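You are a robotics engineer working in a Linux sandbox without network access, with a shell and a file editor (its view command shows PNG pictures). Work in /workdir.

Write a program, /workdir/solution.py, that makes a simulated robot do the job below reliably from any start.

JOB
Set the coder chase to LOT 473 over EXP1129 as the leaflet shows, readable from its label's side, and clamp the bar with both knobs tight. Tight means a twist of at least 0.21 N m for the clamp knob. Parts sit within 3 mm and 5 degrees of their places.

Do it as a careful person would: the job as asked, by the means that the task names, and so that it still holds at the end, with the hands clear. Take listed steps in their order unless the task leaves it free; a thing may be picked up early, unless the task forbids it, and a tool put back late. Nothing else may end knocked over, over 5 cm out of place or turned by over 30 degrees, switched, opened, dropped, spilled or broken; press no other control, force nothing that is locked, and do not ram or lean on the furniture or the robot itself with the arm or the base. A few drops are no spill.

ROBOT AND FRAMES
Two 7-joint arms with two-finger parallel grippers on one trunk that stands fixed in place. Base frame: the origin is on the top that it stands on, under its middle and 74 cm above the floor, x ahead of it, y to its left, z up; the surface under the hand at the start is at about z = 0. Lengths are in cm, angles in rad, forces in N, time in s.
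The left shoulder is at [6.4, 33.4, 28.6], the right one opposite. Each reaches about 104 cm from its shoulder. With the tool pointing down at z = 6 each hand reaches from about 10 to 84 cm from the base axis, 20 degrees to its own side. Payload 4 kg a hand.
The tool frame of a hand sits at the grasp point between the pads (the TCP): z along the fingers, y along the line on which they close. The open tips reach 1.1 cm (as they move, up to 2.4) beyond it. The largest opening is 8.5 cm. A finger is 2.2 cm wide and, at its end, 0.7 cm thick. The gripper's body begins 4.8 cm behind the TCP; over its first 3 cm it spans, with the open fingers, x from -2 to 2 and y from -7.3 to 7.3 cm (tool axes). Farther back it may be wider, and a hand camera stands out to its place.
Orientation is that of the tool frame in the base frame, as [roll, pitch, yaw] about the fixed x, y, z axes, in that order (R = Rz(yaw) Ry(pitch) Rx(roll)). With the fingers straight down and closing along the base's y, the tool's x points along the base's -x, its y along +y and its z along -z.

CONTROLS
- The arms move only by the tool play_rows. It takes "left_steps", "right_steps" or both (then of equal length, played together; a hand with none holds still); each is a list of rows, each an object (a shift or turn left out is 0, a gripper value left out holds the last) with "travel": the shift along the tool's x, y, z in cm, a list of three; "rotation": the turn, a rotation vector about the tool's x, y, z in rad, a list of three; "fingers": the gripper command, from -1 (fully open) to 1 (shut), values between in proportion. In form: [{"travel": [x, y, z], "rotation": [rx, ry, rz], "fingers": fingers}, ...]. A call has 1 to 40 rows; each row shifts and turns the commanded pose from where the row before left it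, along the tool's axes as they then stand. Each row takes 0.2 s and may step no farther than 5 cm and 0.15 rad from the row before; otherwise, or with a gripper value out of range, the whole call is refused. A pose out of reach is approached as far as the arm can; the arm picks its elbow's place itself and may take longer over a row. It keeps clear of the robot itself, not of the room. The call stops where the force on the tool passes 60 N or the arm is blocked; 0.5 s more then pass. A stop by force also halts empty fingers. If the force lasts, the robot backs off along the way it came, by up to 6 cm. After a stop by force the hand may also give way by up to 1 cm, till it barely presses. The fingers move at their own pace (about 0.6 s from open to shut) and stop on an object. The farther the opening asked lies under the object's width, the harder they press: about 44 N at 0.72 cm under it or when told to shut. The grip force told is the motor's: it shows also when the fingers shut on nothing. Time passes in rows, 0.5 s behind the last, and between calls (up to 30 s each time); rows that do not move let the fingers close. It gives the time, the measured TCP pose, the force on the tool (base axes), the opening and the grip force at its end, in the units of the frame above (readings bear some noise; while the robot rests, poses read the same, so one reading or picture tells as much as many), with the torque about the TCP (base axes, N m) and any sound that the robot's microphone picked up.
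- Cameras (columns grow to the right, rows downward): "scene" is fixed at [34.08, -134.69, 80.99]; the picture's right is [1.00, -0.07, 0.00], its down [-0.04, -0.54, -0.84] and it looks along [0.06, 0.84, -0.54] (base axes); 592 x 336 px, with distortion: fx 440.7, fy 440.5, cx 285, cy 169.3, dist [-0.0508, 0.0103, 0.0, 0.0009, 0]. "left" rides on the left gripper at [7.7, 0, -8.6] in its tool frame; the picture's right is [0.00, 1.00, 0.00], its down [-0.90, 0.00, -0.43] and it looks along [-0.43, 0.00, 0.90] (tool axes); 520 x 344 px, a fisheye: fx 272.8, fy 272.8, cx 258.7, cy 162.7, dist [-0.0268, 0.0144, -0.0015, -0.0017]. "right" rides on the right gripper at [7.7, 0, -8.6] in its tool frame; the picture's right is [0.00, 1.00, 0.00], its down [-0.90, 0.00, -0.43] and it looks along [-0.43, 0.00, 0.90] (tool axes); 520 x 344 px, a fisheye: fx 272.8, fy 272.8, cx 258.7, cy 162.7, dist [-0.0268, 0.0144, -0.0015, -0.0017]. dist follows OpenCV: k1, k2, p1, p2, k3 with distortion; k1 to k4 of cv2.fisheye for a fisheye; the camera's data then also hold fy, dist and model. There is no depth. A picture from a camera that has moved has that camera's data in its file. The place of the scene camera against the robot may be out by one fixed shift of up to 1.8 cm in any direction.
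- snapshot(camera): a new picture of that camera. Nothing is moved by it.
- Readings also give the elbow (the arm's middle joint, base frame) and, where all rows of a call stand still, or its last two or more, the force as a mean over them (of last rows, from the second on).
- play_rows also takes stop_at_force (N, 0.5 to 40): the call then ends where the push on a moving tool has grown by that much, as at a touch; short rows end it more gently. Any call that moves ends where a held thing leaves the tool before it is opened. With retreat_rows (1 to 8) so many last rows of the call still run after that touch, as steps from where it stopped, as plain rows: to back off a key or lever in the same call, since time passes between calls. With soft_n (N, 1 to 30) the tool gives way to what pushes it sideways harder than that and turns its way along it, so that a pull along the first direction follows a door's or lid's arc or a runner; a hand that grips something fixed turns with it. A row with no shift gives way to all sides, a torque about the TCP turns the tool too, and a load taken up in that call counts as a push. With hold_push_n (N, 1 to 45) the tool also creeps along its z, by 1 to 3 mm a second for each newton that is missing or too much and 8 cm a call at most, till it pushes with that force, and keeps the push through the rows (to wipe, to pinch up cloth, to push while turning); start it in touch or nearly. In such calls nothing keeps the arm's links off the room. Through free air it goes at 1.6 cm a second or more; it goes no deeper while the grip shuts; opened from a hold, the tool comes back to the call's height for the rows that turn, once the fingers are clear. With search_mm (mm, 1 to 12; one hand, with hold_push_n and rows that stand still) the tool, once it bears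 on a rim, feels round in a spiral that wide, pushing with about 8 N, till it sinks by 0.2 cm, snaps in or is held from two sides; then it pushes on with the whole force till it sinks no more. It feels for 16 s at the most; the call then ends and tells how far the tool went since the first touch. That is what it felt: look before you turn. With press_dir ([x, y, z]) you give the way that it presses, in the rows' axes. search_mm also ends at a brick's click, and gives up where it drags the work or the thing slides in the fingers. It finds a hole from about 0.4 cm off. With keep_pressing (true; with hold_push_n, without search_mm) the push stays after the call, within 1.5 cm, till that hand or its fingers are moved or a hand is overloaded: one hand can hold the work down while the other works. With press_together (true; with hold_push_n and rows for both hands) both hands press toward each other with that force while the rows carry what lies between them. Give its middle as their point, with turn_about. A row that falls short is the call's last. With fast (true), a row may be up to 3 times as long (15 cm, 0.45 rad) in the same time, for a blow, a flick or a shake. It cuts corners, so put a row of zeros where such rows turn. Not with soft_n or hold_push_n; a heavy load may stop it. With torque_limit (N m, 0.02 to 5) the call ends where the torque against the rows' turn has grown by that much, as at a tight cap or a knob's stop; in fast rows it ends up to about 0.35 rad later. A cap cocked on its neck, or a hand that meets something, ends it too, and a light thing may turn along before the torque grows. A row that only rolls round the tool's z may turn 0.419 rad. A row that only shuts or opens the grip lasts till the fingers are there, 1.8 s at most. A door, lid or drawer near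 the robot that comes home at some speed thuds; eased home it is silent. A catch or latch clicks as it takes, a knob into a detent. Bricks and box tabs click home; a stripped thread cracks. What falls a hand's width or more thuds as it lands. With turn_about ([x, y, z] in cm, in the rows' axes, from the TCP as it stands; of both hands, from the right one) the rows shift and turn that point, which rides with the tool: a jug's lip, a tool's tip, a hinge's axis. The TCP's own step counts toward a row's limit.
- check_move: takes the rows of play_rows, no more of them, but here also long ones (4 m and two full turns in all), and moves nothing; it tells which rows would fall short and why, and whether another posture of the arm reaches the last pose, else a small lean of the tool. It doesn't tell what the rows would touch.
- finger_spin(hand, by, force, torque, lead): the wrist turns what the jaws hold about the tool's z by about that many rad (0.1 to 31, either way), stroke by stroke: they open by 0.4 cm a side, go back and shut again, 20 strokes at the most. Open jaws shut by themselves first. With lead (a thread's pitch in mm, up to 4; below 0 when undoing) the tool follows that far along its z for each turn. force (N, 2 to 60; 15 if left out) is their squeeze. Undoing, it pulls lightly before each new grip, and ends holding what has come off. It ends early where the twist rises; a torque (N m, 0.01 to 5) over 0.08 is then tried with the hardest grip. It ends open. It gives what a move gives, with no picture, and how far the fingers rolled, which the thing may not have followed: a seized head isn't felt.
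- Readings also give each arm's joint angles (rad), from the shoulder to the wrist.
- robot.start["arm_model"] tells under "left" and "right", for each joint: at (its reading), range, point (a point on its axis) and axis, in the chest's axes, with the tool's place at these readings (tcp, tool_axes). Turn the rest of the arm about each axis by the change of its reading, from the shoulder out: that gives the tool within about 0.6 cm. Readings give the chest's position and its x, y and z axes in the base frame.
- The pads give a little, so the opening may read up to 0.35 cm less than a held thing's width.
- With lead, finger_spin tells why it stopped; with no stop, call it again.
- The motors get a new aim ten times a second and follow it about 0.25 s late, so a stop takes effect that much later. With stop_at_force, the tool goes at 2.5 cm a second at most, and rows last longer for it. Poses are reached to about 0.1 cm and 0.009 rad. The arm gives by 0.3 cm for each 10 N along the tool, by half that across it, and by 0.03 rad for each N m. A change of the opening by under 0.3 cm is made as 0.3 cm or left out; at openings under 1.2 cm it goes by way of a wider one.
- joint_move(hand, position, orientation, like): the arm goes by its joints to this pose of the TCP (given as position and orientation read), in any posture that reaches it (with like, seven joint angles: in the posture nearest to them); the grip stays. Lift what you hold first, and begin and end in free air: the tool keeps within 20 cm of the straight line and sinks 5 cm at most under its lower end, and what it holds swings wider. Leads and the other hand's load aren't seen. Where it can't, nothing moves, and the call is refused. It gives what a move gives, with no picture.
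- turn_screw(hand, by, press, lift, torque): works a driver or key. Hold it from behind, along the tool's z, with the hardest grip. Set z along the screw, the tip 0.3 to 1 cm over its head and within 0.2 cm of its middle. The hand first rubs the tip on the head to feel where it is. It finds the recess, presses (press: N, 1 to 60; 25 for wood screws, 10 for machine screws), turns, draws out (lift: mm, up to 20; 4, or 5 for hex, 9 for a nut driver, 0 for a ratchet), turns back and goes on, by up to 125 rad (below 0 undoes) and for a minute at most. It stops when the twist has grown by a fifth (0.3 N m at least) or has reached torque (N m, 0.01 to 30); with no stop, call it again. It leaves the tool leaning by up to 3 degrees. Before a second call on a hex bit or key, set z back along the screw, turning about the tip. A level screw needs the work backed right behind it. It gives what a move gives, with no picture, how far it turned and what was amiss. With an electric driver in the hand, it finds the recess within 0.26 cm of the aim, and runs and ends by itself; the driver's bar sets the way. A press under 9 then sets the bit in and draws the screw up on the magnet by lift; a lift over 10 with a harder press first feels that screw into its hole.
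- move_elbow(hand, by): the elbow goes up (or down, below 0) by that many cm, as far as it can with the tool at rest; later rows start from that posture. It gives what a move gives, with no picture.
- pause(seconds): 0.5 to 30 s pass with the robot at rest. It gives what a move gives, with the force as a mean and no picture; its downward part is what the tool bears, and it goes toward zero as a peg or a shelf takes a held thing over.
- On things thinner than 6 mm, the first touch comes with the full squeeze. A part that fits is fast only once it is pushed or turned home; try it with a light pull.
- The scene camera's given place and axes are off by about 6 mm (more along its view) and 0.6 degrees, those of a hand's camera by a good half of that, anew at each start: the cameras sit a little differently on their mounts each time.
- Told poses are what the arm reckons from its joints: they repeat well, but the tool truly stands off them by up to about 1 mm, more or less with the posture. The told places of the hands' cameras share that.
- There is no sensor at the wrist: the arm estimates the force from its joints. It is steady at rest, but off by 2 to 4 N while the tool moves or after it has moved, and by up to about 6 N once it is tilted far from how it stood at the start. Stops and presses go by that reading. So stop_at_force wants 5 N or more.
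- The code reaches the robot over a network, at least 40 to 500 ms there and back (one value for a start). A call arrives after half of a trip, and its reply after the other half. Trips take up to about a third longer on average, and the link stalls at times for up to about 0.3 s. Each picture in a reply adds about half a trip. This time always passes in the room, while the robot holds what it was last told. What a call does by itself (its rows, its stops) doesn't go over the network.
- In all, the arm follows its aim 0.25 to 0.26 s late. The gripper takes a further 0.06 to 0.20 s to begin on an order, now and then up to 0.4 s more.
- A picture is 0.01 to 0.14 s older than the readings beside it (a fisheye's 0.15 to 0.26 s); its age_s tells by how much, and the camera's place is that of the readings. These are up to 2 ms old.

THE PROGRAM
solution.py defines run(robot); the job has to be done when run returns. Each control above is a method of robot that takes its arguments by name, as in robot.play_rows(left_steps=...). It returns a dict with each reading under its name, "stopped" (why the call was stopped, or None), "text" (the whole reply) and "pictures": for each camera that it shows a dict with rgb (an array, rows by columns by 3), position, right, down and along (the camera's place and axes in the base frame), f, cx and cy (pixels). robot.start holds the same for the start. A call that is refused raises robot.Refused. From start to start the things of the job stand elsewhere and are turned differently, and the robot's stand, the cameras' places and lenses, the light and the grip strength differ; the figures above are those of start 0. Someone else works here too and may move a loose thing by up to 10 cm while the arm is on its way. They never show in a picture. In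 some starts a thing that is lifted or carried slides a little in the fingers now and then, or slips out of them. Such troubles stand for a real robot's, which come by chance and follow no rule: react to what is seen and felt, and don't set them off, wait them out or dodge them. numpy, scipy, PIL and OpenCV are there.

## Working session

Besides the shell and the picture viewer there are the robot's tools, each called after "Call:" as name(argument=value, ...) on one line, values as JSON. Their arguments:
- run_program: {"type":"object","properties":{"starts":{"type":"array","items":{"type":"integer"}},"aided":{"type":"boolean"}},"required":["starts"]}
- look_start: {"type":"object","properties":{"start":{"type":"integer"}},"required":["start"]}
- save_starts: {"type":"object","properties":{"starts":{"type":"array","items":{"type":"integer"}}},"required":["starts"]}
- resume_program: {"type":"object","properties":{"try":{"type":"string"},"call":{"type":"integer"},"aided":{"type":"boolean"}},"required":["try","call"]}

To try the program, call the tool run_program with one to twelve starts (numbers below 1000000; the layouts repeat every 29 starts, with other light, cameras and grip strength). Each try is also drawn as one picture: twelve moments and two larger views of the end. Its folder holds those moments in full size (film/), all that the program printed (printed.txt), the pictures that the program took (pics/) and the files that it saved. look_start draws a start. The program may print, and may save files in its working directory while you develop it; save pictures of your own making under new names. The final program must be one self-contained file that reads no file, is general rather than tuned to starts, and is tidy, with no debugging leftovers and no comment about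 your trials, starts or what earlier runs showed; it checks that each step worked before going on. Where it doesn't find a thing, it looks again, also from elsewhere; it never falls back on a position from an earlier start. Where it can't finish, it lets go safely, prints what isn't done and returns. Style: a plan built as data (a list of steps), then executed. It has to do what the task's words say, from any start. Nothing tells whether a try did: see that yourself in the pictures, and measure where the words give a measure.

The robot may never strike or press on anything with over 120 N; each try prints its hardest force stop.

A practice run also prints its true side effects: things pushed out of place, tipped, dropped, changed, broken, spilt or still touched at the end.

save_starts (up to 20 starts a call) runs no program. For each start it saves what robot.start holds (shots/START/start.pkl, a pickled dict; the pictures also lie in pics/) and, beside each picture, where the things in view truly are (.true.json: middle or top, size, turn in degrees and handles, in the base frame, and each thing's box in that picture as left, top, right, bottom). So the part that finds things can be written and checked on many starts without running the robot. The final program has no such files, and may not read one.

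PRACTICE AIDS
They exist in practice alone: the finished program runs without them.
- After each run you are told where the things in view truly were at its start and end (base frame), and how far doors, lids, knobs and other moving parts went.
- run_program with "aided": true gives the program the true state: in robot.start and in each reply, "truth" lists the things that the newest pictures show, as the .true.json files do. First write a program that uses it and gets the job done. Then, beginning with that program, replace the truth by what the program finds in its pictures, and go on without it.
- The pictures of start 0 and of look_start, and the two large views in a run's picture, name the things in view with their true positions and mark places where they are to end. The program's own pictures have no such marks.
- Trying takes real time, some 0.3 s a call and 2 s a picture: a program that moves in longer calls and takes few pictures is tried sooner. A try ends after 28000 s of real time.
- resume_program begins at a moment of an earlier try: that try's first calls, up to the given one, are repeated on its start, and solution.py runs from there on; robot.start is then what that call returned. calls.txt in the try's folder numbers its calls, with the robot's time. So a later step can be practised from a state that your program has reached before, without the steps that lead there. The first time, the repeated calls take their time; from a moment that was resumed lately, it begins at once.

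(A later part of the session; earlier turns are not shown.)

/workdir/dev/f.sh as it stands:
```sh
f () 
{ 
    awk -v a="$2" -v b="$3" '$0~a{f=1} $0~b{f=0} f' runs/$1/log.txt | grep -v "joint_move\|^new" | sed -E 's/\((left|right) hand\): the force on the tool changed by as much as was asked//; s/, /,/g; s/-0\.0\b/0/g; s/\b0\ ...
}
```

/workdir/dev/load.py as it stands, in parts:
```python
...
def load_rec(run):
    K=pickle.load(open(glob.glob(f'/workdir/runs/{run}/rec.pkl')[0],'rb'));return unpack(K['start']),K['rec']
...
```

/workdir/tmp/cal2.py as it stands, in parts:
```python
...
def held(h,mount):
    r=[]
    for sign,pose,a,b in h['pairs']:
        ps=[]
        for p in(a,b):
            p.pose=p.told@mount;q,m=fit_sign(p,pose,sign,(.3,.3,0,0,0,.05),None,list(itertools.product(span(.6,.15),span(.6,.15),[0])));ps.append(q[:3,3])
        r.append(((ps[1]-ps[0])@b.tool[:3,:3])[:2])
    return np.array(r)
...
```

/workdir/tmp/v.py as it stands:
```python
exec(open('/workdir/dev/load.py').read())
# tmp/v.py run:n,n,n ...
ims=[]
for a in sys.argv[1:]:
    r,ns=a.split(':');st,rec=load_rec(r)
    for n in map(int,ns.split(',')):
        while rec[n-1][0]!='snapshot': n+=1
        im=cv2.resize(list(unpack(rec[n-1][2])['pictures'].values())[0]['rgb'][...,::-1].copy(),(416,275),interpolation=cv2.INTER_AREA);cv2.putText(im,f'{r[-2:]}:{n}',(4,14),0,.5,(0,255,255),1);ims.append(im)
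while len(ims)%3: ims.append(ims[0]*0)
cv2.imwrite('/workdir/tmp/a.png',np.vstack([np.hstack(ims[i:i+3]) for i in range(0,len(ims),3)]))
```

Call:
run_program(starts=[116,120,122,123,124,125,126,127,128,129,130,131])

```text
start 116: the program ran to its end; ended at 1437 s after 835 calls; force stops 0; side effects: none; picture: runs/036_start116/film.png
truly, at the start (base frame, cm): coder chase middle [39.8, -25.9, 3.4], turned -35.0 degrees; letter l type block middle [34.9, -52.3, 1.9], turned -76.0 degrees; letter o type block middle [28.7, -40.8, 1.9], turned 172.0 degrees; letter t type block middle [68.4, -43.1, 1.9], turned -80.0 degrees; four type block middle [26.1, 5.5, 1.9], turned 92.0 degrees; seven type block middle [21.7, -22.5, 1.9], turned -40.0 degrees; three type block middle [12.9, 4.6, 1.9], turned 145.0 degrees; letter e type block middle [57.8, -55.2, 1.9], turned 121.0 degrees; letter x type block middle [6.9, -12.4, 1.9], turned -141.0 degrees; letter p type block middle [31.7, -35.5, 1.9], turned 134.0 degrees; one type block middle [35.5, -2.9, 1.9], turned 113.0 degrees; one type block middle [61.9, -39.2, 1.9], turned -135.0 degrees; two type block middle [22.8, 0.3, 1.9], turned -155.0 degrees; nine type block middle [72.8, -39.3, 1.9], turned 168.0 degrees; clamp bar middle [52.6, -20.2, 0.5], turned -52.0 degrees; clamp knob middle [31.0, -8.1, 1.0], turned 175.0 degrees
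truly, at the end (base frame, cm): coder chase middle [39.8, -25.8, 3.4], turned -35.0 degrees; letter l type block middle [35.8, -19.7, 2.3], turned -35.0 degrees; letter o type block middle [37.6, -21.0, 2.3], turned -35.0 degrees; letter t type block middle [39.4, -22.4, 2.3], turned -35.0 degrees; four type block middle [43.2, -24.9, 2.3], turned -35.0 degrees; seven type block middle [45.1, -26.2, 2.3], turned -35.0 degrees; three type block middle [46.9, -27.5, 2.3], turned -35.0 degrees; letter e type block middle [32.8, -24.0, 2.3], turned -35.0 degrees; letter x type block middle [34.7, -25.4, 2.3], turned -35.0 degrees; letter p type block middle [36.5, -26.6, 2.3], turned -35.0 degrees; one type block middle [40.2, -29.2, 2.3], turned -35.0 degrees; one type block middle [38.4, -28.0, 2.3], turned -35.0 degrees; two type block middle [42.1, -30.4, 2.3], turned -35.0 degrees; nine type block middle [43.9, -31.8, 2.3], turned -35.0 degrees; clamp bar middle [39.9, -25.8, 4.7], turned -35.0 degrees; clamp knob middle [31.5, -20.0, 6.1], turned 142.0 degrees
lay the bar over the studs: the bar does not lie on the type
put a knob on the left stud: the knob slipped out of the fingers
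The chase is set and clamped.

start 120: the program ran to its end; ended at 1608 s after 857 calls; force stops 0; side effects: none; picture: runs/036_start120/film.png
truly, at the start (base frame, cm): coder chase middle [36.1, -27.8, 3.4], turned -54.0 degrees; letter l type block middle [47.6, -61.3, 1.9], turned 73.0 degrees; letter o type block middle [27.0, -6.7, 2.0], turned 68.0 degrees; letter t type block middle [56.3, -55.4, 1.9], turned -147.0 degrees; four type block middle [4.4, -23.2, 1.9], turned 65.0 degrees; seven type block middle [40.3, -47.6, 1.9], turned -96.0 degrees; three type block middle [32.0, 7.7, 1.9], turned -67.0 degrees; letter e type block middle [43.5, -55.0, 1.9], turned 83.0 degrees; letter x type block middle [6.7, -14.1, 1.9], turned -55.0 degrees; letter p type block middle [55.3, -30.3, 1.9], turned 12.0 degrees; one type block middle [27.1, 2.9, 1.9], turned -167.0 degrees; one type block middle [71.4, -48.8, 1.9], turned -29.0 degrees; two type block middle [44.9, -13.9, 1.9], turned -46.0 degrees; nine type block middle [25.8, -36.4, 1.9], turned -112.0 degrees; clamp bar middle [42.2, -18.5, 0.5], turned -47.0 degrees; clamp knob middle [19.4, 5.7, 1.0], turned -44.0 degrees
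truly, at the end (base frame, cm): coder chase middle [36.1, -27.8, 3.4], turned -54.0 degrees; letter l type block middle [34.2, -20.8, 2.3], turned -54.0 degrees; letter o type block middle [35.6, -22.7, 2.3], turned -54.0 degrees; letter t type block middle [36.9, -24.5, 2.3], turned -54.0 degrees; four type block middle [39.5, -28.1, 2.3], turned -54.0 degrees; seven type block middle [40.8, -30.0, 2.3], turned -54.0 degrees; letter e type block middle [30.0, -23.9, 2.3], turned -55.0 degrees; letter x type block middle [31.4, -25.7, 2.3], turned -54.0 degrees; letter p type block middle [32.7, -27.5, 2.3], turned -54.0 degrees; one type block middle [34.0, -29.3, 2.3], turned -54.0 degrees; one type block middle [35.3, -31.2, 2.3], turned -54.0 degrees; two type block middle [36.6, -33.0, 2.3], turned -55.0 degrees; nine type block middle [37.9, -34.8, 2.3], turned -54.0 degrees; clamp bar middle [36.1, -27.9, 4.7], turned -54.0 degrees; clamp knob middle [30.1, -19.5, 6.1], turned -127.0 degrees; clamp knob middle [42.1, -36.1, 6.1], turned 161.0 degrees
set O in line 1: the type O has to be taken in another way
lay the bar over the studs: the bar was not gripped
The chase is set and clamped.

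start 122: the program ran to its end; ended at 1414 s after 825 calls; force stops 0; side effects: none; picture: runs/036_start122/film.png
truly, at the start (base frame, cm): coder chase middle [35.7, -26.5, 3.4], turned -45.0 degrees; letter l type block middle [39.9, -8.7, 1.9], turned -1.0 degrees; letter o type block middle [6.3, -13.5, 1.9], turned 41.0 degrees; letter t type block middle [51.0, -17.4, 1.9], turned 15.0 degrees; four type block middle [11.1, 5.2, 1.9], turned 116.0 degrees; seven type block middle [62.5, -28.8, 1.9], turned 111.0 degrees; three type block middle [21.5, -27.4, 1.9], turned 132.0 degrees; letter e type block middle [71.8, -46.3, 1.9], turned 33.0 degrees; letter x type block middle [20.7, 1.0, 1.9], turned -123.0 degrees; letter p type block middle [60.6, -39.8, 2.0], turned 4.0 degrees; one type block middle [27.0, -0.5, 1.9], turned 7.0 degrees; one type block middle [33.3, -53.5, 1.9], turned 31.0 degrees; two type block middle [56.6, -27.1, 1.9], turned 168.0 degrees; nine type block middle [40.1, -42.5, 1.9], turned -154.0 degrees; clamp bar middle [40.6, -19.0, 0.5], turned 136.0 degrees; clamp knob middle [25.8, -35.4, 1.0], turned -16.0 degrees
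truly, at the end (base frame, cm): coder chase middle [35.7, -26.5, 3.4], turned -45.0 degrees; letter l type block middle [32.8, -19.9, 2.3], turned -45.0 degrees; letter o type block middle [34.4, -21.5, 2.3], turned -45.0 degrees; letter t type block middle [36.0, -23.1, 2.3], turned -45.0 degrees; four type block middle [39.2, -26.2, 2.3], turned -45.0 degrees; seven type block middle [40.7, -27.8, 2.3], turned -45.0 degrees; three type block middle [42.4, -29.4, 2.3], turned -45.0 degrees; letter e type block middle [29.1, -23.6, 2.3], turned -45.0 degrees; letter x type block middle [30.7, -25.1, 2.3], turned -45.0 degrees; letter p type block middle [32.3, -26.8, 2.3], turned -45.0 degrees; one type block middle [33.9, -28.4, 2.3], turned -45.0 degrees; one type block middle [35.4, -29.9, 2.3], turned -45.0 degrees; two type block middle [37.1, -31.6, 2.3], turned -45.0 degrees; nine type block middle [38.7, -33.1, 2.3], turned -45.0 degrees; clamp bar middle [35.8, -26.5, 4.7], turned 135.0 degrees; clamp knob middle [42.9, -33.7, 6.1], turned -25.0 degrees
set E in line 2: the type E was not gripped
The chase is set and clamped.

start 123: the program ran to its end; ended at 1354 s after 810 calls; force stops 0; side effects: none; picture: runs/036_start123/film.png
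truly, at the start (base frame, cm): coder chase middle [36.3, -26.7, 3.4], turned -46.0 degrees; letter l type block middle [25.8, -36.0, 1.9], turned 159.0 degrees; letter o type block middle [31.3, -40.9, 1.9], turned 67.0 degrees; letter t type block middle [36.7, -42.3, 1.9], turned -57.0 degrees; four type block middle [23.5, 2.6, 1.9], turned 142.0 degrees; seven type block middle [59.4, -28.9, 1.9], turned 91.0 degrees; three type block middle [9.7, 1.0, 1.9], turned -146.0 degrees; letter e type block middle [39.1, -53.5, 1.9], turned 153.0 degrees; letter x type block middle [6.5, -11.2, 1.9], turned -53.0 degrees; letter p type block middle [28.8, -49.2, 1.9], turned 88.0 degrees; one type block middle [27.9, -1.1, 1.9], turned 176.0 degrees; one type block middle [51.8, -64.2, 1.9], turned -103.0 degrees; two type block middle [58.0, -21.0, 1.9], turned 144.0 degrees; nine type block middle [63.1, -53.1, 1.9], turned -80.0 degrees; clamp bar middle [44.7, -20.7, 0.5], turned -46.0 degrees; clamp knob middle [41.5, -8.8, 1.0], turned -15.0 degrees
truly, at the end (base frame, cm): coder chase middle [36.3, -26.7, 3.4], turned -46.0 degrees; letter l type block middle [33.5, -20.0, 2.3], turned -46.0 degrees; letter o type block middle [35.1, -21.6, 2.3], turned -47.0 degrees; letter t type block middle [36.5, -23.2, 2.3], turned -47.0 degrees; four type block middle [39.7, -26.5, 2.3], turned -47.0 degrees; seven type block middle [41.3, -28.1, 2.3], turned -46.0 degrees; three type block middle [42.8, -29.7, 2.3], turned -46.0 degrees; letter e type block middle [29.7, -23.5, 2.3], turned -46.0 degrees; letter x type block middle [31.2, -25.2, 2.3], turned -47.0 degrees; letter p type block middle [32.8, -26.8, 2.3], turned -46.0 degrees; one type block middle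 [35.9, -30.1, 2.3], turned -47.0 degrees; one type block middle [34.4, -28.4, 2.3], turned -46.0 degrees; two type block middle [37.5, -31.7, 2.3], turned -47.0 degrees; nine type block middle [39.1, -33.3, 2.3], turned -47.0 degrees; clamp bar middle [36.3, -26.6, 4.7], turned -46.0 degrees; clamp knob middle [43.3, -34.0, 6.1], turned -91.0 degrees
set L in line 1: the type L has to be taken in another way
The chase is set and clamped.

start 124: the program ran to its end; ended at 1975 s after 996 calls; force stops 0; side effects: none; picture: runs/036_start124/film.png
truly, at the start (base frame, cm): coder chase middle [35.7, -26.5, 3.4], turned -45.0 degrees; letter l type block middle [58.8, -53.6, 1.9], turned -57.0 degrees; letter o type block middle [9.4, -2.3, 1.9], turned -176.0 degrees; letter t type block middle [36.2, -52.3, 1.9], turned 114.0 degrees; four type block middle [19.1, 5.5, 1.9], turned -49.0 degrees; seven type block middle [39.1, -42.7, 1.9], turned 29.0 degrees; three type block middle [38.8, -16.4, 1.9], turned 27.0 degrees; letter e type block middle [32.6, -39.8, 1.9], turned -10.0 degrees; letter x type block middle [33.9, -11.2, 1.9], turned -157.0 degrees; letter p type block middle [45.8, -16.6, 1.9], turned -124.0 degrees; one type block middle [38.6, -5.5, 1.9], turned 170.0 degrees; one type block middle [46.2, -24.7, 1.9], turned 17.0 degrees; two type block middle [37.2, 2.1, 1.9], turned -152.0 degrees; nine type block middle [46.9, -51.6, 1.9], turned 155.0 degrees; clamp bar middle [58.5, -26.5, 0.5], turned -54.0 degrees; clamp knob middle [6.8, -20.2, 1.0], turned -44.0 degrees
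truly, at the end (base frame, cm): coder chase middle [35.7, -26.5, 3.4], turned -45.0 degrees; letter l type block middle [32.8, -19.9, 2.3], turned -46.0 degrees; letter o type block middle [34.4, -21.5, 2.3], turned -45.0 degrees; letter t type block middle [36.0, -23.0, 2.3], turned -45.0 degrees; four type block middle [39.2, -26.3, 2.3], turned -45.0 degrees; seven type block middle [40.8, -27.9, 2.3], turned -46.0 degrees; three type block middle [42.4, -29.5, 2.3], turned -45.0 degrees; letter e type block middle [29.1, -23.6, 2.3], turned -45.0 degrees; letter x type block middle [30.7, -25.2, 2.3], turned -45.0 degrees; letter p type block middle [32.3, -26.7, 2.3], turned -46.0 degrees; one type block middle [33.9, -28.3, 2.3], turned -46.0 degrees; one type block middle [35.5, -29.9, 2.3], turned -45.0 degrees; two type block middle [37.0, -31.5, 2.3], turned -45.0 degrees; nine type block middle [38.6, -33.1, 2.3], turned -46.0 degrees; clamp bar middle [35.7, -26.5, 4.7], turned -45.0 degrees; clamp knob middle [42.9, -33.7, 6.1], turned -60.0 degrees
set L in line 1: the type L was not gripped
set 7 in line 1: no hand has room to take the type 7
set 3 in line 1: the type 3 has to be taken in another way
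set 3 in line 1: the type P is not where it was
set 3 in line 1: no hand has room to take the type 3
set 1 in line 2: no hand has room to take the type 1
The chase is set and clamped.

start 125: the program ran to its end; ended at 2426 s after 1007 calls; force stops 0; side effects: none; picture: runs/036_start125/film.png
truly, at the start (base frame, cm): coder chase middle [21.2, 3.7, 3.4], turned -91.0 degrees; letter l type block middle [7.0, -22.2, 1.9], turned -51.0 degrees; letter o type block middle [12.0, 25.1, 1.9], turned 123.0 degrees; letter t type block middle [7.5, 4.1, 1.9], turned 176.0 degrees; four type block middle [22.5, 20.0, 1.9], turned -65.0 degrees; seven type block middle [32.1, -14.2, 1.9], turned 105.0 degrees; three type block middle [33.9, 34.2, 1.9], turned 138.0 degrees; letter e type block middle [7.6, -16.2, 1.9], turned 92.0 degrees; letter x type block middle [29.5, 19.4, 1.9], turned -177.0 degrees; letter p type block middle [39.8, -13.1, 1.9], turned -149.0 degrees; one type block middle [14.8, 43.6, 1.9], turned 91.0 degrees; one type block middle [-0.3, -16.7, 1.9], turned -172.0 degrees; two type block middle [11.0, 15.7, 1.9], turned -166.0 degrees; nine type block middle [30.5, -33.4, 1.9], turned 141.0 degrees; clamp bar middle [35.2, 3.4, 0.5], turned 66.0 degrees; clamp knob middle [2.6, 20.8, 1.0], turned 18.0 degrees
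truly, at the end (base frame, cm): coder chase middle [21.2, 3.7, 3.4], turned -91.0 degrees; letter l type block middle [23.9, 10.5, 2.3], turned -90.0 degrees; letter o type block middle [23.9, 8.3, 2.3], turned -91.0 degrees; letter t type block middle [23.8, 6.0, 2.3], turned -91.0 degrees; four type block middle [23.8, 1.4, 2.3], turned -91.0 degrees; seven type block middle [23.8, -0.7, 2.3], turned -91.0 degrees; three type block middle [23.8, -3.1, 2.3], turned -90.0 degrees; letter e type block middle [18.7, 10.5, 2.3], turned -91.0 degrees; letter x type block middle [29.5, 19.4, 1.9], turned -177.0 degrees; letter p type block middle [39.8, -13.1, 1.9], turned -149.0 degrees; one type block middle [14.8, 43.6, 1.9], turned 91.0 degrees; one type block middle [-0.3, -16.7, 1.9], turned -172.0 degrees; two type block middle [11.0, 15.7, 1.9], turned -166.0 degrees; nine type block middle [30.5, -33.4, 1.9], turned 141.0 degrees; clamp bar middle [35.2, 3.4, 0.5], turned 66.0 degrees; clamp knob middle [2.6, 20.8, 1.0], turned 18.0 degrees
set E in line 2: the type E slipped out of the fingers
set E in line 2: the type E is not in sight
set E in line 2: the type E is not in sight
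set E in line 2: the type E is not in sight
set E in line 2: the type E is not in sight
set E in line 2: the type E is not in sight
set E in line 2: the type E is not in sight
set E in line 2: the type E is not in sight
Not done: set E in line 2; set X in line 2; set P in line 2; set 1 in line 2; set 1 in line 2; set 2 in line 2; set 9 in line 2; lay the bar over the studs; put a knob on the left stud; put a knob on the right stud; tighten the left knob; tighten the right knob; clear the hands

start 126: the program ran to its end; ended at 1662 s after 834 calls; force stops 0; side effects: none; picture: runs/036_start126/film.png
truly, at the start (base frame, cm): coder chase middle [31.1, -30.4, 3.4], turned 167.0 degrees; letter l type block middle [36.6, -50.0, 1.9], turned 60.0 degrees; letter o type block middle [8.6, -14.8, 1.9], turned -64.0 degrees; letter t type block middle [60.2, -24.7, 1.9], turned 25.0 degrees; four type block middle [37.4, -5.1, 1.9], turned 128.0 degrees; seven type block middle [73.8, -26.2, 1.9], turned 163.0 degrees; three type block middle [29.8, -4.8, 1.9], turned -95.0 degrees; letter e type block middle [63.7, -32.1, 1.9], turned -59.0 degrees; letter x type block middle [25.0, 4.6, 1.9], turned 56.0 degrees; letter p type block middle [40.4, -52.6, 1.9], turned 143.0 degrees; one type block middle [22.4, 0.0, 1.9], turned -30.0 degrees; one type block middle [47.5, -58.2, 1.9], turned 151.0 degrees; two type block middle [33.4, 2.6, 1.9], turned 154.0 degrees; nine type block middle [49.2, -28.9, 1.9], turned 142.0 degrees; clamp bar middle [40.1, -17.4, 0.5], turned -48.0 degrees; clamp knob middle [52.2, -20.5, 1.0], turned -60.0 degrees
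truly, at the end (base frame, cm): coder chase middle [31.1, -30.4, 3.4], turned 167.0 degrees; letter l type block middle [37.1, -34.5, 2.3], turned 167.0 degrees; letter o type block middle [34.9, -34.0, 2.3], turned 167.0 degrees; letter t type block middle [32.7, -33.4, 2.3], turned 167.0 degrees; four type block middle [28.3, -32.4, 2.3], turned 167.0 degrees; seven type block middle [26.1, -31.9, 2.3], turned 167.0 degrees; three type block middle [23.9, -31.4, 2.3], turned 167.0 degrees; letter e type block middle [38.3, -29.4, 2.3], turned 166.0 degrees; letter x type block middle [36.1, -28.9, 2.3], turned 167.0 degrees; letter p type block middle [33.9, -28.4, 2.3], turned 167.0 degrees; one type block middle [31.7, -27.8, 2.3], turned 167.0 degrees; one type block middle [29.5, -27.4, 2.3], turned 167.0 degrees; two type block middle [27.3, -26.8, 2.3], turned 167.0 degrees; nine type block middle [25.2, -26.3, 2.3], turned 167.0 degrees; clamp bar middle [31.1, -30.4, 4.7], turned -13.0 degrees; clamp knob middle [41.0, -32.7, 6.1], turned -101.0 degrees
set P in line 2: the type P slipped out of the fingers
The chase is set and clamped.

start 127: the program ran to its end; ended at 1454 s after 853 calls; force stops 0; side effects: none; picture: runs/036_start127/film.png
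truly, at the start (base frame, cm): coder chase middle [34.2, -25.5, 3.4], turned -48.0 degrees; letter l type block middle [24.3, -42.4, 1.9], turned -3.0 degrees; letter o type block middle [28.3, 5.7, 1.9], turned 128.0 degrees; letter t type block middle [69.1, -39.3, 1.9], turned -106.0 degrees; four type block middle [21.7, -31.4, 1.9], turned 170.0 degrees; seven type block middle [38.2, -51.8, 1.9], turned 48.0 degrees; three type block middle [13.7, -17.4, 1.9], turned 111.0 degrees; letter e type block middle [50.0, -61.8, 1.9], turned 55.0 degrees; letter x type block middle [38.7, -3.0, 1.9], turned 98.0 degrees; letter p type block middle [49.2, -54.6, 1.9], turned 108.0 degrees; one type block middle [29.8, -2.8, 1.9], turned -89.0 degrees; one type block middle [46.2, -22.8, 1.9], turned -9.0 degrees; two type block middle [24.1, -2.0, 1.9], turned 124.0 degrees; nine type block middle [59.3, -33.1, 1.9], turned 132.0 degrees; clamp bar middle [50.6, -17.5, 0.5], turned -44.0 degrees; clamp knob middle [33.2, -7.0, 1.0], turned 47.0 degrees
truly, at the end (base frame, cm): coder chase middle [34.3, -25.5, 3.4], turned -48.0 degrees; letter l type block middle [31.6, -18.8, 2.3], turned -48.0 degrees; letter o type block middle [33.2, -20.4, 2.3], turned -48.0 degrees; letter t type block middle [34.7, -22.0, 2.3], turned -48.0 degrees; four type block middle [37.7, -25.5, 2.3], turned -48.0 degrees; seven type block middle [39.2, -27.0, 2.3], turned -48.0 degrees; three type block middle [40.7, -28.7, 2.3], turned -48.0 degrees; letter e type block middle [27.8, -22.2, 2.3], turned -48.0 degrees; letter x type block middle [29.4, -23.9, 2.3], turned -48.0 degrees; letter p type block middle [30.8, -25.5, 2.3], turned -48.0 degrees; one type block middle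 [32.3, -27.2, 2.3], turned -48.0 degrees; one type block middle [33.9, -28.8, 2.3], turned -48.0 degrees; two type block middle [35.4, -30.5, 2.3], turned -48.0 degrees; nine type block middle [36.9, -32.2, 2.3], turned -48.0 degrees; clamp bar middle [34.2, -25.5, 4.7], turned -48.0 degrees; clamp knob middle [27.4, -17.9, 6.1], turned 1.0 degrees
set 4 in line 1: the type 4 was not gripped
set 4 in line 1: the type 4 was not gripped
set 4 in line 1: the type 4 was not gripped
The chase is set and clamped.

start 128: the program ran to its end; ended at 1568 s after 848 calls; force stops 0; side effects: none; picture: runs/036_start128/film.png
truly, at the start (base frame, cm): coder chase middle [20.7, 1.2, 3.4], turned -91.0 degrees; letter l type block middle [30.2, -21.4, 1.9], turned 31.0 degrees; letter o type block middle [8.9, 22.5, 1.9], turned -152.0 degrees; letter t type block middle [32.4, -33.9, 1.9], turned 176.0 degrees; four type block middle [18.9, 38.5, 1.9], turned 108.0 degrees; seven type block middle [9.6, 11.9, 1.9], turned 114.0 degrees; three type block middle [38.8, 20.5, 1.9], turned 50.0 degrees; letter e type block middle [39.2, -29.9, 1.9], turned -105.0 degrees; letter x type block middle [20.5, 16.8, 2.0], turned 129.0 degrees; letter p type block middle [24.7, -36.8, 1.9], turned -12.0 degrees; one type block middle [-2.3, 23.4, 1.9], turned 43.0 degrees; one type block middle [33.4, -28.4, 1.9], turned 12.0 degrees; two type block middle [33.6, 18.2, 1.9], turned 155.0 degrees; nine type block middle [33.3, -14.8, 1.9], turned -18.0 degrees; clamp bar middle [33.7, 0.5, 0.5], turned -78.0 degrees; clamp knob middle [31.0, 23.5, 1.0], turned 74.0 degrees
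truly, at the end (base frame, cm): coder chase middle [20.7, 1.2, 3.4], turned -92.0 degrees; letter t type block middle [23.4, 3.4, 2.3], turned -91.0 degrees; letter e type block middle [18.4, 8.0, 2.3], turned -92.0 degrees; letter x type block middle [18.3, 5.8, 2.3], turned -92.0 degrees; letter p type block middle [18.2, 3.5, 2.3], turned -91.0 degrees; one type block middle [18.0, -1.0, 2.3], turned -92.0 degrees; one type block middle [18.1, 1.3, 2.3], turned -92.0 degrees; two type block middle [18.0, -3.2, 2.3], turned -92.0 degrees; nine type block middle [17.9, -5.5, 2.3], turned -91.0 degrees; clamp bar middle [20.7, 1.2, 4.7], turned -92.0 degrees; clamp knob middle [21.0, 11.4, 6.1], turned 36.0 degrees
set P in line 2: the type P was not gripped
The chase is set and clamped.

start 129: the program ran to its end; ended at 1820 s after 940 calls; force stops 0; side effects: none; picture: runs/036_start129/film.png
truly, at the start (base frame, cm): coder chase middle [28.3, -24.6, 3.4], turned -46.0 degrees; letter l type block middle [22.4, -43.1, 1.9], turned -119.0 degrees; letter o type block middle [25.4, -7.7, 1.9], turned 87.0 degrees; letter t type block middle [25.9, -54.2, 1.9], turned 91.0 degrees; four type block middle [13.2, 3.0, 1.9], turned 15.0 degrees; seven type block middle [54.3, -36.0, 1.9], turned 65.0 degrees; three type block middle [4.9, -22.1, 1.9], turned -151.0 degrees; letter e type block middle [34.6, -41.5, 1.9], turned -13.0 degrees; letter p type block middle [54.4, -28.2, 1.9], turned -21.0 degrees; one type block middle [20.2, -4.5, 1.9], turned 34.0 degrees; one type block middle [27.3, -38.0, 1.9], turned 41.0 degrees; two type block middle [17.4, -33.9, 1.9], turned 174.0 degrees; nine type block middle [47.2,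 -21.3, 1.9], turned 24.0 degrees; clamp bar middle [37.1, -20.1, 0.5], turned -42.0 degrees; clamp knob middle [10.0, -24.7, 1.0], turned 93.0 degrees; clamp knob middle [55.2, -51.9, 1.0], turned 14.0 degrees
truly, at the end (base frame, cm): coder chase middle [28.3, -24.6, 3.4], turned -46.0 degrees; letter l type block middle [25.5, -17.9, 2.3], turned -47.0 degrees; letter o type block middle [27.0, -19.5, 2.3], turned -46.0 degrees; letter t type block middle [28.6, -21.2, 2.3], turned -46.0 degrees; four type block middle [31.7, -24.4, 2.3], turned -46.0 degrees; seven type block middle [33.3, -26.0, 2.3], turned -46.0 degrees; three type block middle [34.9, -27.7, 2.3], turned -46.0 degrees; letter e type block middle [21.7, -21.6, 2.3], turned -46.0 degrees; letter x type block middle [23.3, -23.2, 2.3], turned -46.0 degrees; letter p type block middle [24.9, -24.8, 2.3], turned -46.0 degrees; one type block middle [27.9, -28.0, 2.3], turned -46.0 degrees; one type block middle [26.4, -26.4, 2.3], turned -46.0 degrees; two type block middle [29.5, -29.6, 2.3], turned -46.0 degrees; nine type block middle [31.1, -31.3, 2.3], turned -46.0 degrees; clamp bar middle [28.3, -24.7, 4.7], turned -46.0 degrees; clamp knob middle [21.2, -17.3, 6.1], turned 108.0 degrees
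set O in line 1: the type O was not gripped
set 4 in line 1: the type 4 slipped out of the fingers
set 2 in line 2: the type 2 has to be taken in another way
set 2 in line 2: the type 2 slipped out of the fingers
The chase is set and clamped.

start 130: the program ran to its end; ended at 1545 s after 856 calls; force stops 0; side effects: none; picture: runs/036_start130/film.png
truly, at the start (base frame, cm): coder chase middle [28.5, -32.7, 3.4], turned -105.0 degrees; letter l type block middle [40.7, -45.1, 1.9], turned 126.0 degrees; letter o type block middle [27.7, -5.2, 1.9], turned 59.0 degrees; letter t type block middle [67.0, -55.7, 1.9], turned -79.0 degrees; four type block middle [1.8, -16.7, 1.9], turned -91.0 degrees; seven type block middle [49.5, -15.5, 1.9], turned -30.0 degrees; three type block middle [33.4, -1.6, 1.9], turned 89.0 degrees; letter e type block middle [65.0, -27.6, 1.9], turned 88.0 degrees; letter x type block middle [10.3, -17.0, 1.9], turned 5.0 degrees; letter p type block middle [52.5, -60.7, 1.9], turned -84.0 degrees; one type block middle [31.7, 3.8, 1.9], turned 148.0 degrees; one type block middle [54.9, -30.9, 1.9], turned -93.0 degrees; two type block middle [25.2, 9.5, 1.9], turned 126.0 degrees; nine type block middle [32.3, -52.7, 1.9], turned -74.0 degrees; clamp bar middle [43.0, -19.1, 0.5], turned 135.0 degrees; clamp knob middle [40.3, -6.3, 1.0], turned 173.0 degrees
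truly, at the end (base frame, cm): coder chase middle [28.5, -32.7, 3.4], turned -105.0 degrees; letter l type block middle [32.8, -26.8, 2.3], turned -105.0 degrees; letter o type block middle [32.1, -29.0, 2.3], turned -105.0 degrees; letter t type block middle [31.5, -31.2, 2.3], turned -105.0 degrees; four type block middle [30.4, -35.6, 2.3], turned -105.0 degrees; seven type block middle [29.7, -37.7, 2.3], turned -106.0 degrees; three type block middle [29.1, -39.9, 2.3], turned -105.0 degrees; letter e type block middle [27.7, -25.5, 2.3], turned -106.0 degrees; letter x type block middle [27.1, -27.7, 2.3], turned -105.0 degrees; letter p type block middle [26.5, -29.8, 2.3], turned -105.0 degrees; one type block middle [25.3, -34.2, 2.3], turned -106.0 degrees; one type block middle [25.9, -32.0, 2.3], turned -106.0 degrees; two type block middle [24.8, -36.3, 2.3], turned -106.0 degrees; nine type block middle [24.2, -38.5, 2.3], turned -105.0 degrees; clamp bar middle [28.5, -32.6, 4.7], turned -106.0 degrees; clamp knob middle [31.2, -22.8, 6.1], turned 129.0 degrees
The chase is set and clamped.

start 131: the program ran to its end; ended at 2158 s after 1054 calls; force stops 0; side effects: none; picture: runs/036_start131/film.png
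truly, at the start (base frame, cm): coder chase middle [35.7, -26.5, 3.4], turned -45.0 degrees; letter l type block middle [64.7, -52.5, 1.9], turned -32.0 degrees; letter o type block middle [22.8, 6.5, 1.9], turned 145.0 degrees; letter t type block middle [22.6, -33.2, 1.9], turned 27.0 degrees; four type block middle [33.0, -9.0, 1.9], turned 140.0 degrees; seven type block middle [40.3, -58.5, 1.9], turned -113.0 degrees; three type block middle [24.6, -3.9, 1.9], turned 165.0 degrees; letter e type block middle [32.2, -35.7, 1.9], turned 156.0 degrees; letter x type block middle [38.2, -4.2, 1.9], turned -29.0 degrees; letter p type block middle [69.6, -30.8, 1.9], turned 37.0 degrees; one type block middle [17.6, 1.4, 1.9], turned 55.0 degrees; one type block middle [67.5, -42.3, 1.9], turned 19.0 degrees; two type block middle [7.3, -22.9, 1.9], turned -175.0 degrees; nine type block middle [46.1, -53.9, 1.9], turned 145.0 degrees; clamp bar middle [47.3, -19.8, 0.5], turned 140.0 degrees; clamp knob middle [23.6, -27.5, 1.0], turned -29.0 degrees
truly, at the end (base frame, cm): coder chase middle [35.7, -26.5, 3.4], turned -45.0 degrees; letter l type block middle [32.8, -19.9, 2.3], turned -45.0 degrees; letter o type block middle [34.4, -21.5, 2.3], turned -45.0 degrees; letter t type block middle [36.0, -23.1, 2.3], turned -45.0 degrees; four type block middle [39.2, -26.3, 2.3], turned -45.0 degrees; seven type block middle [40.8, -27.8, 2.3], turned -45.0 degrees; three type block middle [42.3, -29.5, 2.3], turned -45.0 degrees; letter e type block middle [29.1, -23.5, 2.3], turned -45.0 degrees; letter x type block middle [30.8, -25.1, 2.3], turned -45.0 degrees; letter p type block middle [32.4, -26.7, 2.3], turned -45.0 degrees; one type block middle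 [35.5, -29.9, 2.3], turned -45.0 degrees; one type block middle [33.9, -28.3, 2.3], turned -46.0 degrees; two type block middle [37.1, -31.5, 2.3], turned -45.0 degrees; nine type block middle [38.7, -33.1, 2.3], turned -45.0 degrees; clamp bar middle [35.7, -26.5, 4.7], turned 135.0 degrees; clamp knob middle [42.9, -33.7, 6.1], turned -45.0 degrees
set 2 in line 2: the fallen block was not gripped
The chase is set and clamped.
```

```bash
cd /workdir; . dev/f.sh; f 036_start125 "===== 7 " "===== 8 " 22; echo; f 036_start116 "===== 14 " "===== 16 " 75 | grep -v "snap\|fit bar\|bar met"
```

```text
===== 7 set E in line 2 498.4 call 248
# 251 snap left
take left the type E [-0.051,0.112,0,0,0,0.34] [7.578,-16.287,3.8,92.045] 0.987 4.8 [0.25,0,1.199,0,180.0,0]
feel [-0.006,-0.031,0.019,-0.091,0,0.109] [-1.1,0,0]
gripped 2.82 36.4
# 256 snap left
  fit type E 0.961
  fit type E 0.959
load [0,0,0,0,0,0]
held [0.042,-0.007,-0.06,0,0,0] False
# 261 snap left
  fit type E 0.987
load [0,0,0,0,0,0]
chase met [1.0,0.839,0.9]
chase fit [-0.015,-0.129,-0.013,0.003,0.007,-0.484]
# 264 play_rows {'stop_at_force': 8.0} stopped in row 3  525.2
forget the type E [18.737,10.518,5.301,-91.421]
TROUBLE the type E slipped out of the fingers
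# 270 snap left
# 272 snap left
# 274 snap left
# 277 snap left

===== 14 lay the bar over the studs 711.1 call 376
take right the bar [0.328,0.147,0,0,0,-0.127] [52.682,-20.332,1.0,127.873] 0 5.0 [1.8,0,1.662,180.0,0,0]
feel [0.028,0.063,-0.008,-0.023,0,-0.241] [2.3,-0.3,0.4]
gripped 2.97 24.7
held [0.065,0.009,-0.033,0.125,0.013,-0.454] False
load [-0.019,0.011,0.034,0.03,-0.146,0.025]
  signs 0
chase met [0.25,0.956,1.0]
chase fit [0.041,0.014,0,0,0,-0.253]
# 391 play_rows {'stop_at_force': 8.0} stopped in row 2  730.9
feel [-0.02,0.039,-2.782,-0.346,0.053,-0.189] [0.7,1.4,-3.0]
# 392 play_rows {'hold_push_n': 6,'search_mm': 4,'press_dir': [0.0029999955000027325,-0.008592509185852379,0.9999585835487845]} stopped in row 2 (righ
searched [0.129,0.01,-0.862,-0.054,-1.668,0.264] [('stopped','stopped in row 2 (right hand): it sank and bears again,or is held from two sides; the co
seated [0.014,0.034,1.122,-0.003,-0.18,-0.367] True
TROUBLE the bar does not lie on the type
take right the bar [-0.136,0.037,0,0,0,-0.28] [39.869,-25.779,6.286,-35.024] 0 5.0 [1.8,0,1.662,180.0,0,0]
feel [0.042,-0.042,0.01,0.098,-0.089,-0.36] [0.9,2.1,-1.1]
gripped 2.97 24.7
held [-0.159,-0.023,0.022,-0.094,-0.086,-0.386] False
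load [0.051,0.012,-0.119,0.028,-5.277,0.203]
  signs 0
chase met [0,1.0,1.0]
chase fit [-0.043,-0.016,0,0,0,-0.086]
# 414 play_rows {'stop_at_force': 8.0} stopped in row 4  768.3
feel [-0.148,-0.031,-1.302,-0.18,0.117,-0.04] [1.0,1.8,-3.8]
seated [0.027,-0.019,0.166,0.002,-0.062,-0.018] True
===== 15 put a knob on the left stud 771.3 call 418
take right the knob [0.023,-0.04,0,0,0,0] [65.649,-30.15,1.9,-90.0] 0.977 5.0 [0,0,1.132,180.0,0,0]
feel [0.05,-0.031,0.032,-0.091,-0.115,0.413] [1.1,1.5,-0.9]
gripped 2.97 24.7
  fit knob  0.963
held [-0.029,0.006,0.012,-0.08,-0.18,0.386] False
# 428 play_rows {} stopped in row 5 (right hand): the held thing left the tool 786.6
forget the knob [65.676,-30.189,9.87,-90.026]
TROUBLE the knob slipped out of the fingers
take right the knob [-0.052,0.056,0,0,0,0] [31.032,-8.136,1.9,0] 0.984 5.0 [0,0,1.132,180.0,0,0]
feel [0.008,0.064,0.012,-0.206,-0.287,0.114] [1.2,1.2,0.1]
gripped 2.99 25.1
  fit knob  0.936
held [-0.18,-0.001,0.014,0.126,-0.155,0.367] False
  fit knob  0.955
load [0,0,0,0,0,0]
  signs 9
chase fit [-0.054,-0.065,0,0,0,-0.073]
# 445 play_rows {'stop_at_force': 8.0} stopped in row 3  810.6
feel [-0.089,-0.001,-0.324,-0.03,-0.148,-0.056] [1.9,1.8,0.5]
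```

```bash
cd /workdir; python3 - <<'EOF'
exec(open('/workdir/dev/load.py').read())
st,rec=load_rec('036_start125')
for n in range(259,268):
    k,a,x=rec[n-1]
    if k in('play_rows','joint_move'): print(n,k,[ (np.round(r.get('travel',[0,0,0]),2).tolist(),r.get('fingers')) for r in a.get('left_steps',[])][:8],x['stopped'],x['left_position'],x['left_gripper_width'],x['left_contact_force'],x.get('sound'))
print(rec[263][2]['text'][:600])
EOF
. dev/f.sh; f 036_start124 "===== 5 " "===== 7 " 200 | grep "=====\|^take\|TROUB\|forget\|held\|feel\|seated"; python3 tmp/v.py 036_start125:261,270,272
```

```text
259 joint_move [] None [16.27, -3.81, 13.83] 2.82 [0.1, -0.3, 0.5] None
260 joint_move [] None [18.75, 10.21, 13.4] 2.82 [-0.9, 1.5, -0.3] None
263 play_rows [([0.11, -0.05, 1.82], None), ([0.0, 0.0, 1.88], None), ([0.0, 0.0, 1.25], None), ([0, 0, 0], None)] None [18.71, 10.35, 8.41] 2.82 [-1.9, -1.1, 1.3] None
264 play_rows [([-0.02, -0.01, 0.99], None), ([-0.02, -0.01, 0.99], None), ([-0.01, -0.0, 0.99], None), ([0, 0, 0], None)] stopped in row 3 (left hand): the force on the tool changed by as much as was asked; the commanded pose now lies on the row's line, as far along as the tool got [18.74, 10.31, 6.56] 0.0 [0.9, 0.3, 3.5] None
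265 play_rows [([0, 0, 0], 0.15294117647058836)] None [18.72, 10.32, 6.46] 3.58 [-0.8, -0.6, -0.2] None
267 play_rows [([-0.0, -0.0, -2.25], None), ([-0.0, -0.0, -2.0], None), ([-0.0, 0.0, -1.88], None), ([-0.0, 0.0, -0.63], None), ([0, 0, 0], None)] None [18.72, 10.34, 13.29] 3.58 [-1.1, -0.9, -2.3] None
time: 525.2
left_position: [18.74, 10.31, 6.56]
left_orientation: [-3.14, 0.0, 1.546]
left_contact_force: [0.9, 0.3, 3.5]
left_moment: [0.11, 0.22, -0.14]
left_gripper_width: 0.0
left_gripper_force: 26.9
left_joint angles: [1.058, 0.396, 0.009, 2.429, -0.014, 0.316, -2.583]
left_elbow: [14.4, 19.09, 67.42]
right_position: [20.89, -71.2, 38.65]
right_orientation: [3.141, 0.005, -1.195]
right_contact_force: [1.2, -0.6, -0.7]
right_moment: [0.28, 0.21, -0.19]
right_gripper_width: 3.68
right_gripper_force: 0.1
right_joint angles: [-1.176, 0.232, 0.033, 1.337, -0.007, 1.578, 0.014]
right_elbow: [9.
===== 5 set 7 in line 1 528.4 call 228
take right the type E [-0.029,-0.247,0,0,0,0.068] [32.756,-39.806,3.8,-10.004] 0.974 4.0 [0,-0.366,1.52,-122.501,-122.501,-9.821]
feel [-0.036,0.054,0.004,-0.236,0.458,0.182] [1.1,-0.3,1.0]
held [0.073,-0.006,-0.009,0,0,0] False
feel [0.08,0.087,-0.363,-0.121,0.057,0.181] [1.3,-0.4,0.5]
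forget the type 7 [39.522,-43.803,3.8,32.221]
TROUBLE no hand has room to take the type 7
take right the type 7 [0.006,0.063,0,0,0,0.002] [39.235,-42.634,3.8,29.029] 0.966 4.8 [0.25,0,1.199,180.0,0,0]
feel [0.072,0.049,-0.001,-0.034,-0.115,0.324] [1.3,0,2.0]
held [-0.101,-0.04,-0.039,0,0,0] False
feel [-0.021,0.034,-0.025,-0.091,0.051,0.197] [-0.9,-2.9,2.6]
seated [0.007,0.05,0.075,-0.024,-0.031,-0.998] True
===== 6 set 3 in line 1 608.7 call 267
take right the type 3 [0.056,-0.192,0,0,0,0.151] [38.755,-16.223,3.8,26.481] 0.969 2.6 [0,1.633,0.868,100.667,-100.667,41.969]
TROUBLE the type 3 has to be taken in another way
take left the type X [0.135,-0.157,0,0,0,-0.21] [33.534,-11.224,3.8,-157.646] 0.959 4.8 [0.25,0,1.199,180.0,0,0]
feel [0.011,0.058,0.029,-0.035,0.401,0.376] [2.3,-0.6,0.5]
held [0.085,-0.016,0.023,0,0,0] False
feel [-0.095,0.031,-0.434,-0.023,0.229,-0.309] [3.6,0.5,1.1]
forget the type P [47.667,-16.976,3.8,-123.557]
TROUBLE the type P is not where it was
take right the type P [0.022,-0.052,0,0,0,0.349] [45.843,-16.435,3.8,-124.063] 0.981 4.8 [0.25,0,1.199,180.0,0,0]
feel [0.058,0,0.039,-0.024,-0.114,-0.476] [0.7,0.1,2.0]
held [0,-0.039,0.01,0,0,0] False
feel [-0.1,0.029,-0.391,-0.32,-0.287,0.32] [1.5,-1.4,3.2]
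forget the type 3 [38.835,-16.204,3.8,26.432]
TROUBLE no hand has room to take the type 3
take right the type 3 [-0.951,1.619,0,0,0,-0.183] [38.862,-16.256,3.8,25.918] 0.967 4.8 [0.25,0,1.199,180.0,0,0]
feel [0.007,0.085,0.039,-0.206,-0.115,0.192] [1.2,-0.7,1.3]
held [-0.101,-0.04,-0.013,0,0,0] False
feel [-0.038,0.08,-0.071,0.26,0.062,0.32] [-1.1,-0.4,3.3]
seated [0.065,0.036,0.144,-0.011,-0.047,-0.279] True
```

View /workdir/tmp/a.png

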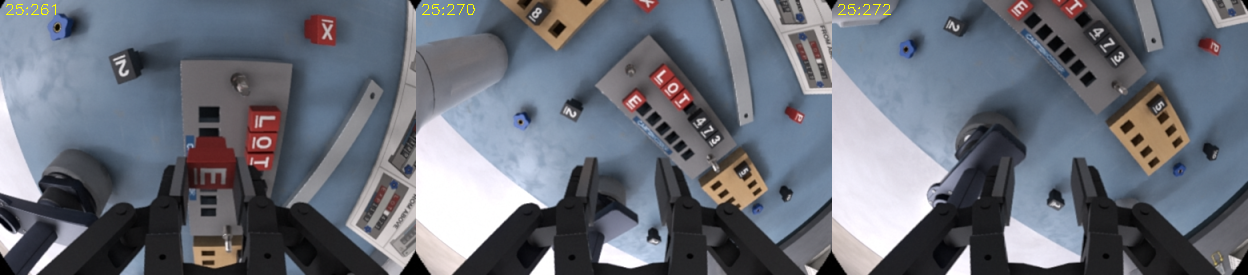

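```bash
cd /workdir; cat > tmp/sl.py <<'EOF'
exec(open('/workdir/dev/load.py').read())
for f in sorted(glob.glob('runs/0[234]*/log.txt')):
    L=open(f).read()
    if 'slipped' not in L: continue
    r=f.split('/')[1];st,rec=load_rec(r);held={};prev=st
    for i,(k,a,x) in enumerate(rec):
        if k in('snapshot','check_move') or not isinstance(x,dict): continue
        for h in('left','right'):
            rows=a.get(h+'_steps') or [{}]
            if rows[0].get('fingers')==1.0 and x[h+'_gripper_width']>1: held[h]=x['time']
            elif 'fingers' in rows[0]: held.pop(h,None)
            elif h in held and x[h+'_gripper_width']<1:
                print(r,i+1,k,'after',round(prev['time']-held[h],1),round(x['time']-held.pop(h),1),x[h+'_position'],x.get('sound'),(x['stopped'] or '')[:50])
        prev=x
EOF
python3 tmp/sl.py; . dev/f.sh; f 036_start127 "===== 4 " "===== 5 " 200 | grep "=====\|^take\|TROUB\|forget\|held\|feel\|gripped\|fit type\|snap\|exam"| head -40
```

```text
029_start67 166 play_rows after 0.0 1.6 [4.86, 9.75, 12.95] None stopped in row 5 (right hand): the held thing left
030_start66 148 play_rows after 0.0 2.1 [36.16, -52.2, 13.05] None stopped in row 5 (right hand): the held thing left
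030_start72 226 joint_move after 2.7 6.4 [17.45, -23.32, 13.37] None stopped (left hand): the held thing left the tool;
036_start116 428 play_rows after 0.0 2.0 [65.67, -30.22, 10.99] None stopped in row 5 (right hand): the held thing left
036_start125 264 play_rows after 12.9 14.6 [18.74, 10.31, 6.56] None stopped in row 3 (left hand): the force on the too
036_start126 296 joint_move after 2.8 4.4 [40.57, -48.87, 13.12] None stopped (right hand): the held thing left the tool
036_start129 159 play_rows after 0.0 2.3 [13.46, 3.07, 12.13] None stopped in row 4 (right hand): the held thing left
036_start129 437 joint_move after 2.8 6.1 [21.29, -32.01, 13.25] None stopped (left hand): the held thing left the tool;
===== 4 set 4 in line 1 272.6 call 121
# 127 snap left
take left the type 4 [0.111,0.195,0,0,0,-0.117] [21.706,-31.354,3.8,169.804] 0.965 4.8 [0.25,0,1.199,0,180.0,0]
feel [0.047,0.033,0.049,0.206,0,0.232] [-1.0,-0.9,-0.4]
gripped 0 15.1
# 132 snap left
  fit type 4 0
held [0,0,0,0,0,0] True
forget the type 4 [21.706,-31.354,3.8,169.804]
TROUBLE the type 4 was not gripped
# 139 snap left
# 144 snap left
take left the type 4 [-0.054,-0.034,0,0,0,-0.453] [16.14,-35.927,3.8,168.161] 0.967 4.0 [0,-1.633,0.868,-100.667,-100.667,-41.969]
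feel [2.909,-0.07,-3.332,-0.163,0.057,0.184] [-0.7,1.0,-1.0]
TROUBLE the type 4 was not gripped
# 158 snap left
take left the type 4 [0.095,-0.031,0,0,0,-0.178] [16.054,-35.877,3.8,167.982] 0.957 3.2 [0,-1.373,1.094,-106.226,-106.226,-35.202]
feel [0.621,-0.041,-2.038,0.224,0,-0.025] [-0.8,1.2,-0.9]
TROUBLE the type 4 was not gripped
# 172 snap right
take right the type 4 [-0.034,0.059,0,0,0,0.02] [16.075,-35.942,3.8,168.002] 0.956 4.8 [-1.176,0,1.167,0,148.487,0]
feel [-0.021,0.009,0.01,-0.213,-0.058,0.176] [0.2,-0.7,1.0]
gripped 2.79 21.0
# 177 snap right
  fit type 4 0.93
  fit type 4 0.94
held [0.007,-0.018,0.012,1.267,-0.646,-0.246] False
# 181 snap right
  fit type 4 0.992
feel [-0.285,0.002,-0.321,-0.052,0.023,-0.265] [1.1,-2.4,2.2]
# 193 snap left
take left the type 4 [-0.052,-0.062,0,0,0,-0.424] [23.052,-34.938,3.8,179.576] 0.961 4.8 [0.25,0,1.199,180.0,0,0]
feel [-0.068,-0.074,-0.021,-0.091,0,0.068] [-0.3,-1.7,-1.6]
gripped 2.85 21.2
# 198 snap left
  fit type 4 0.956
  fit type 4 0.954
held [0.019,-0.019,-0.076,0,0,0] False
# 203 snap left
  fit type 4 0.991
```

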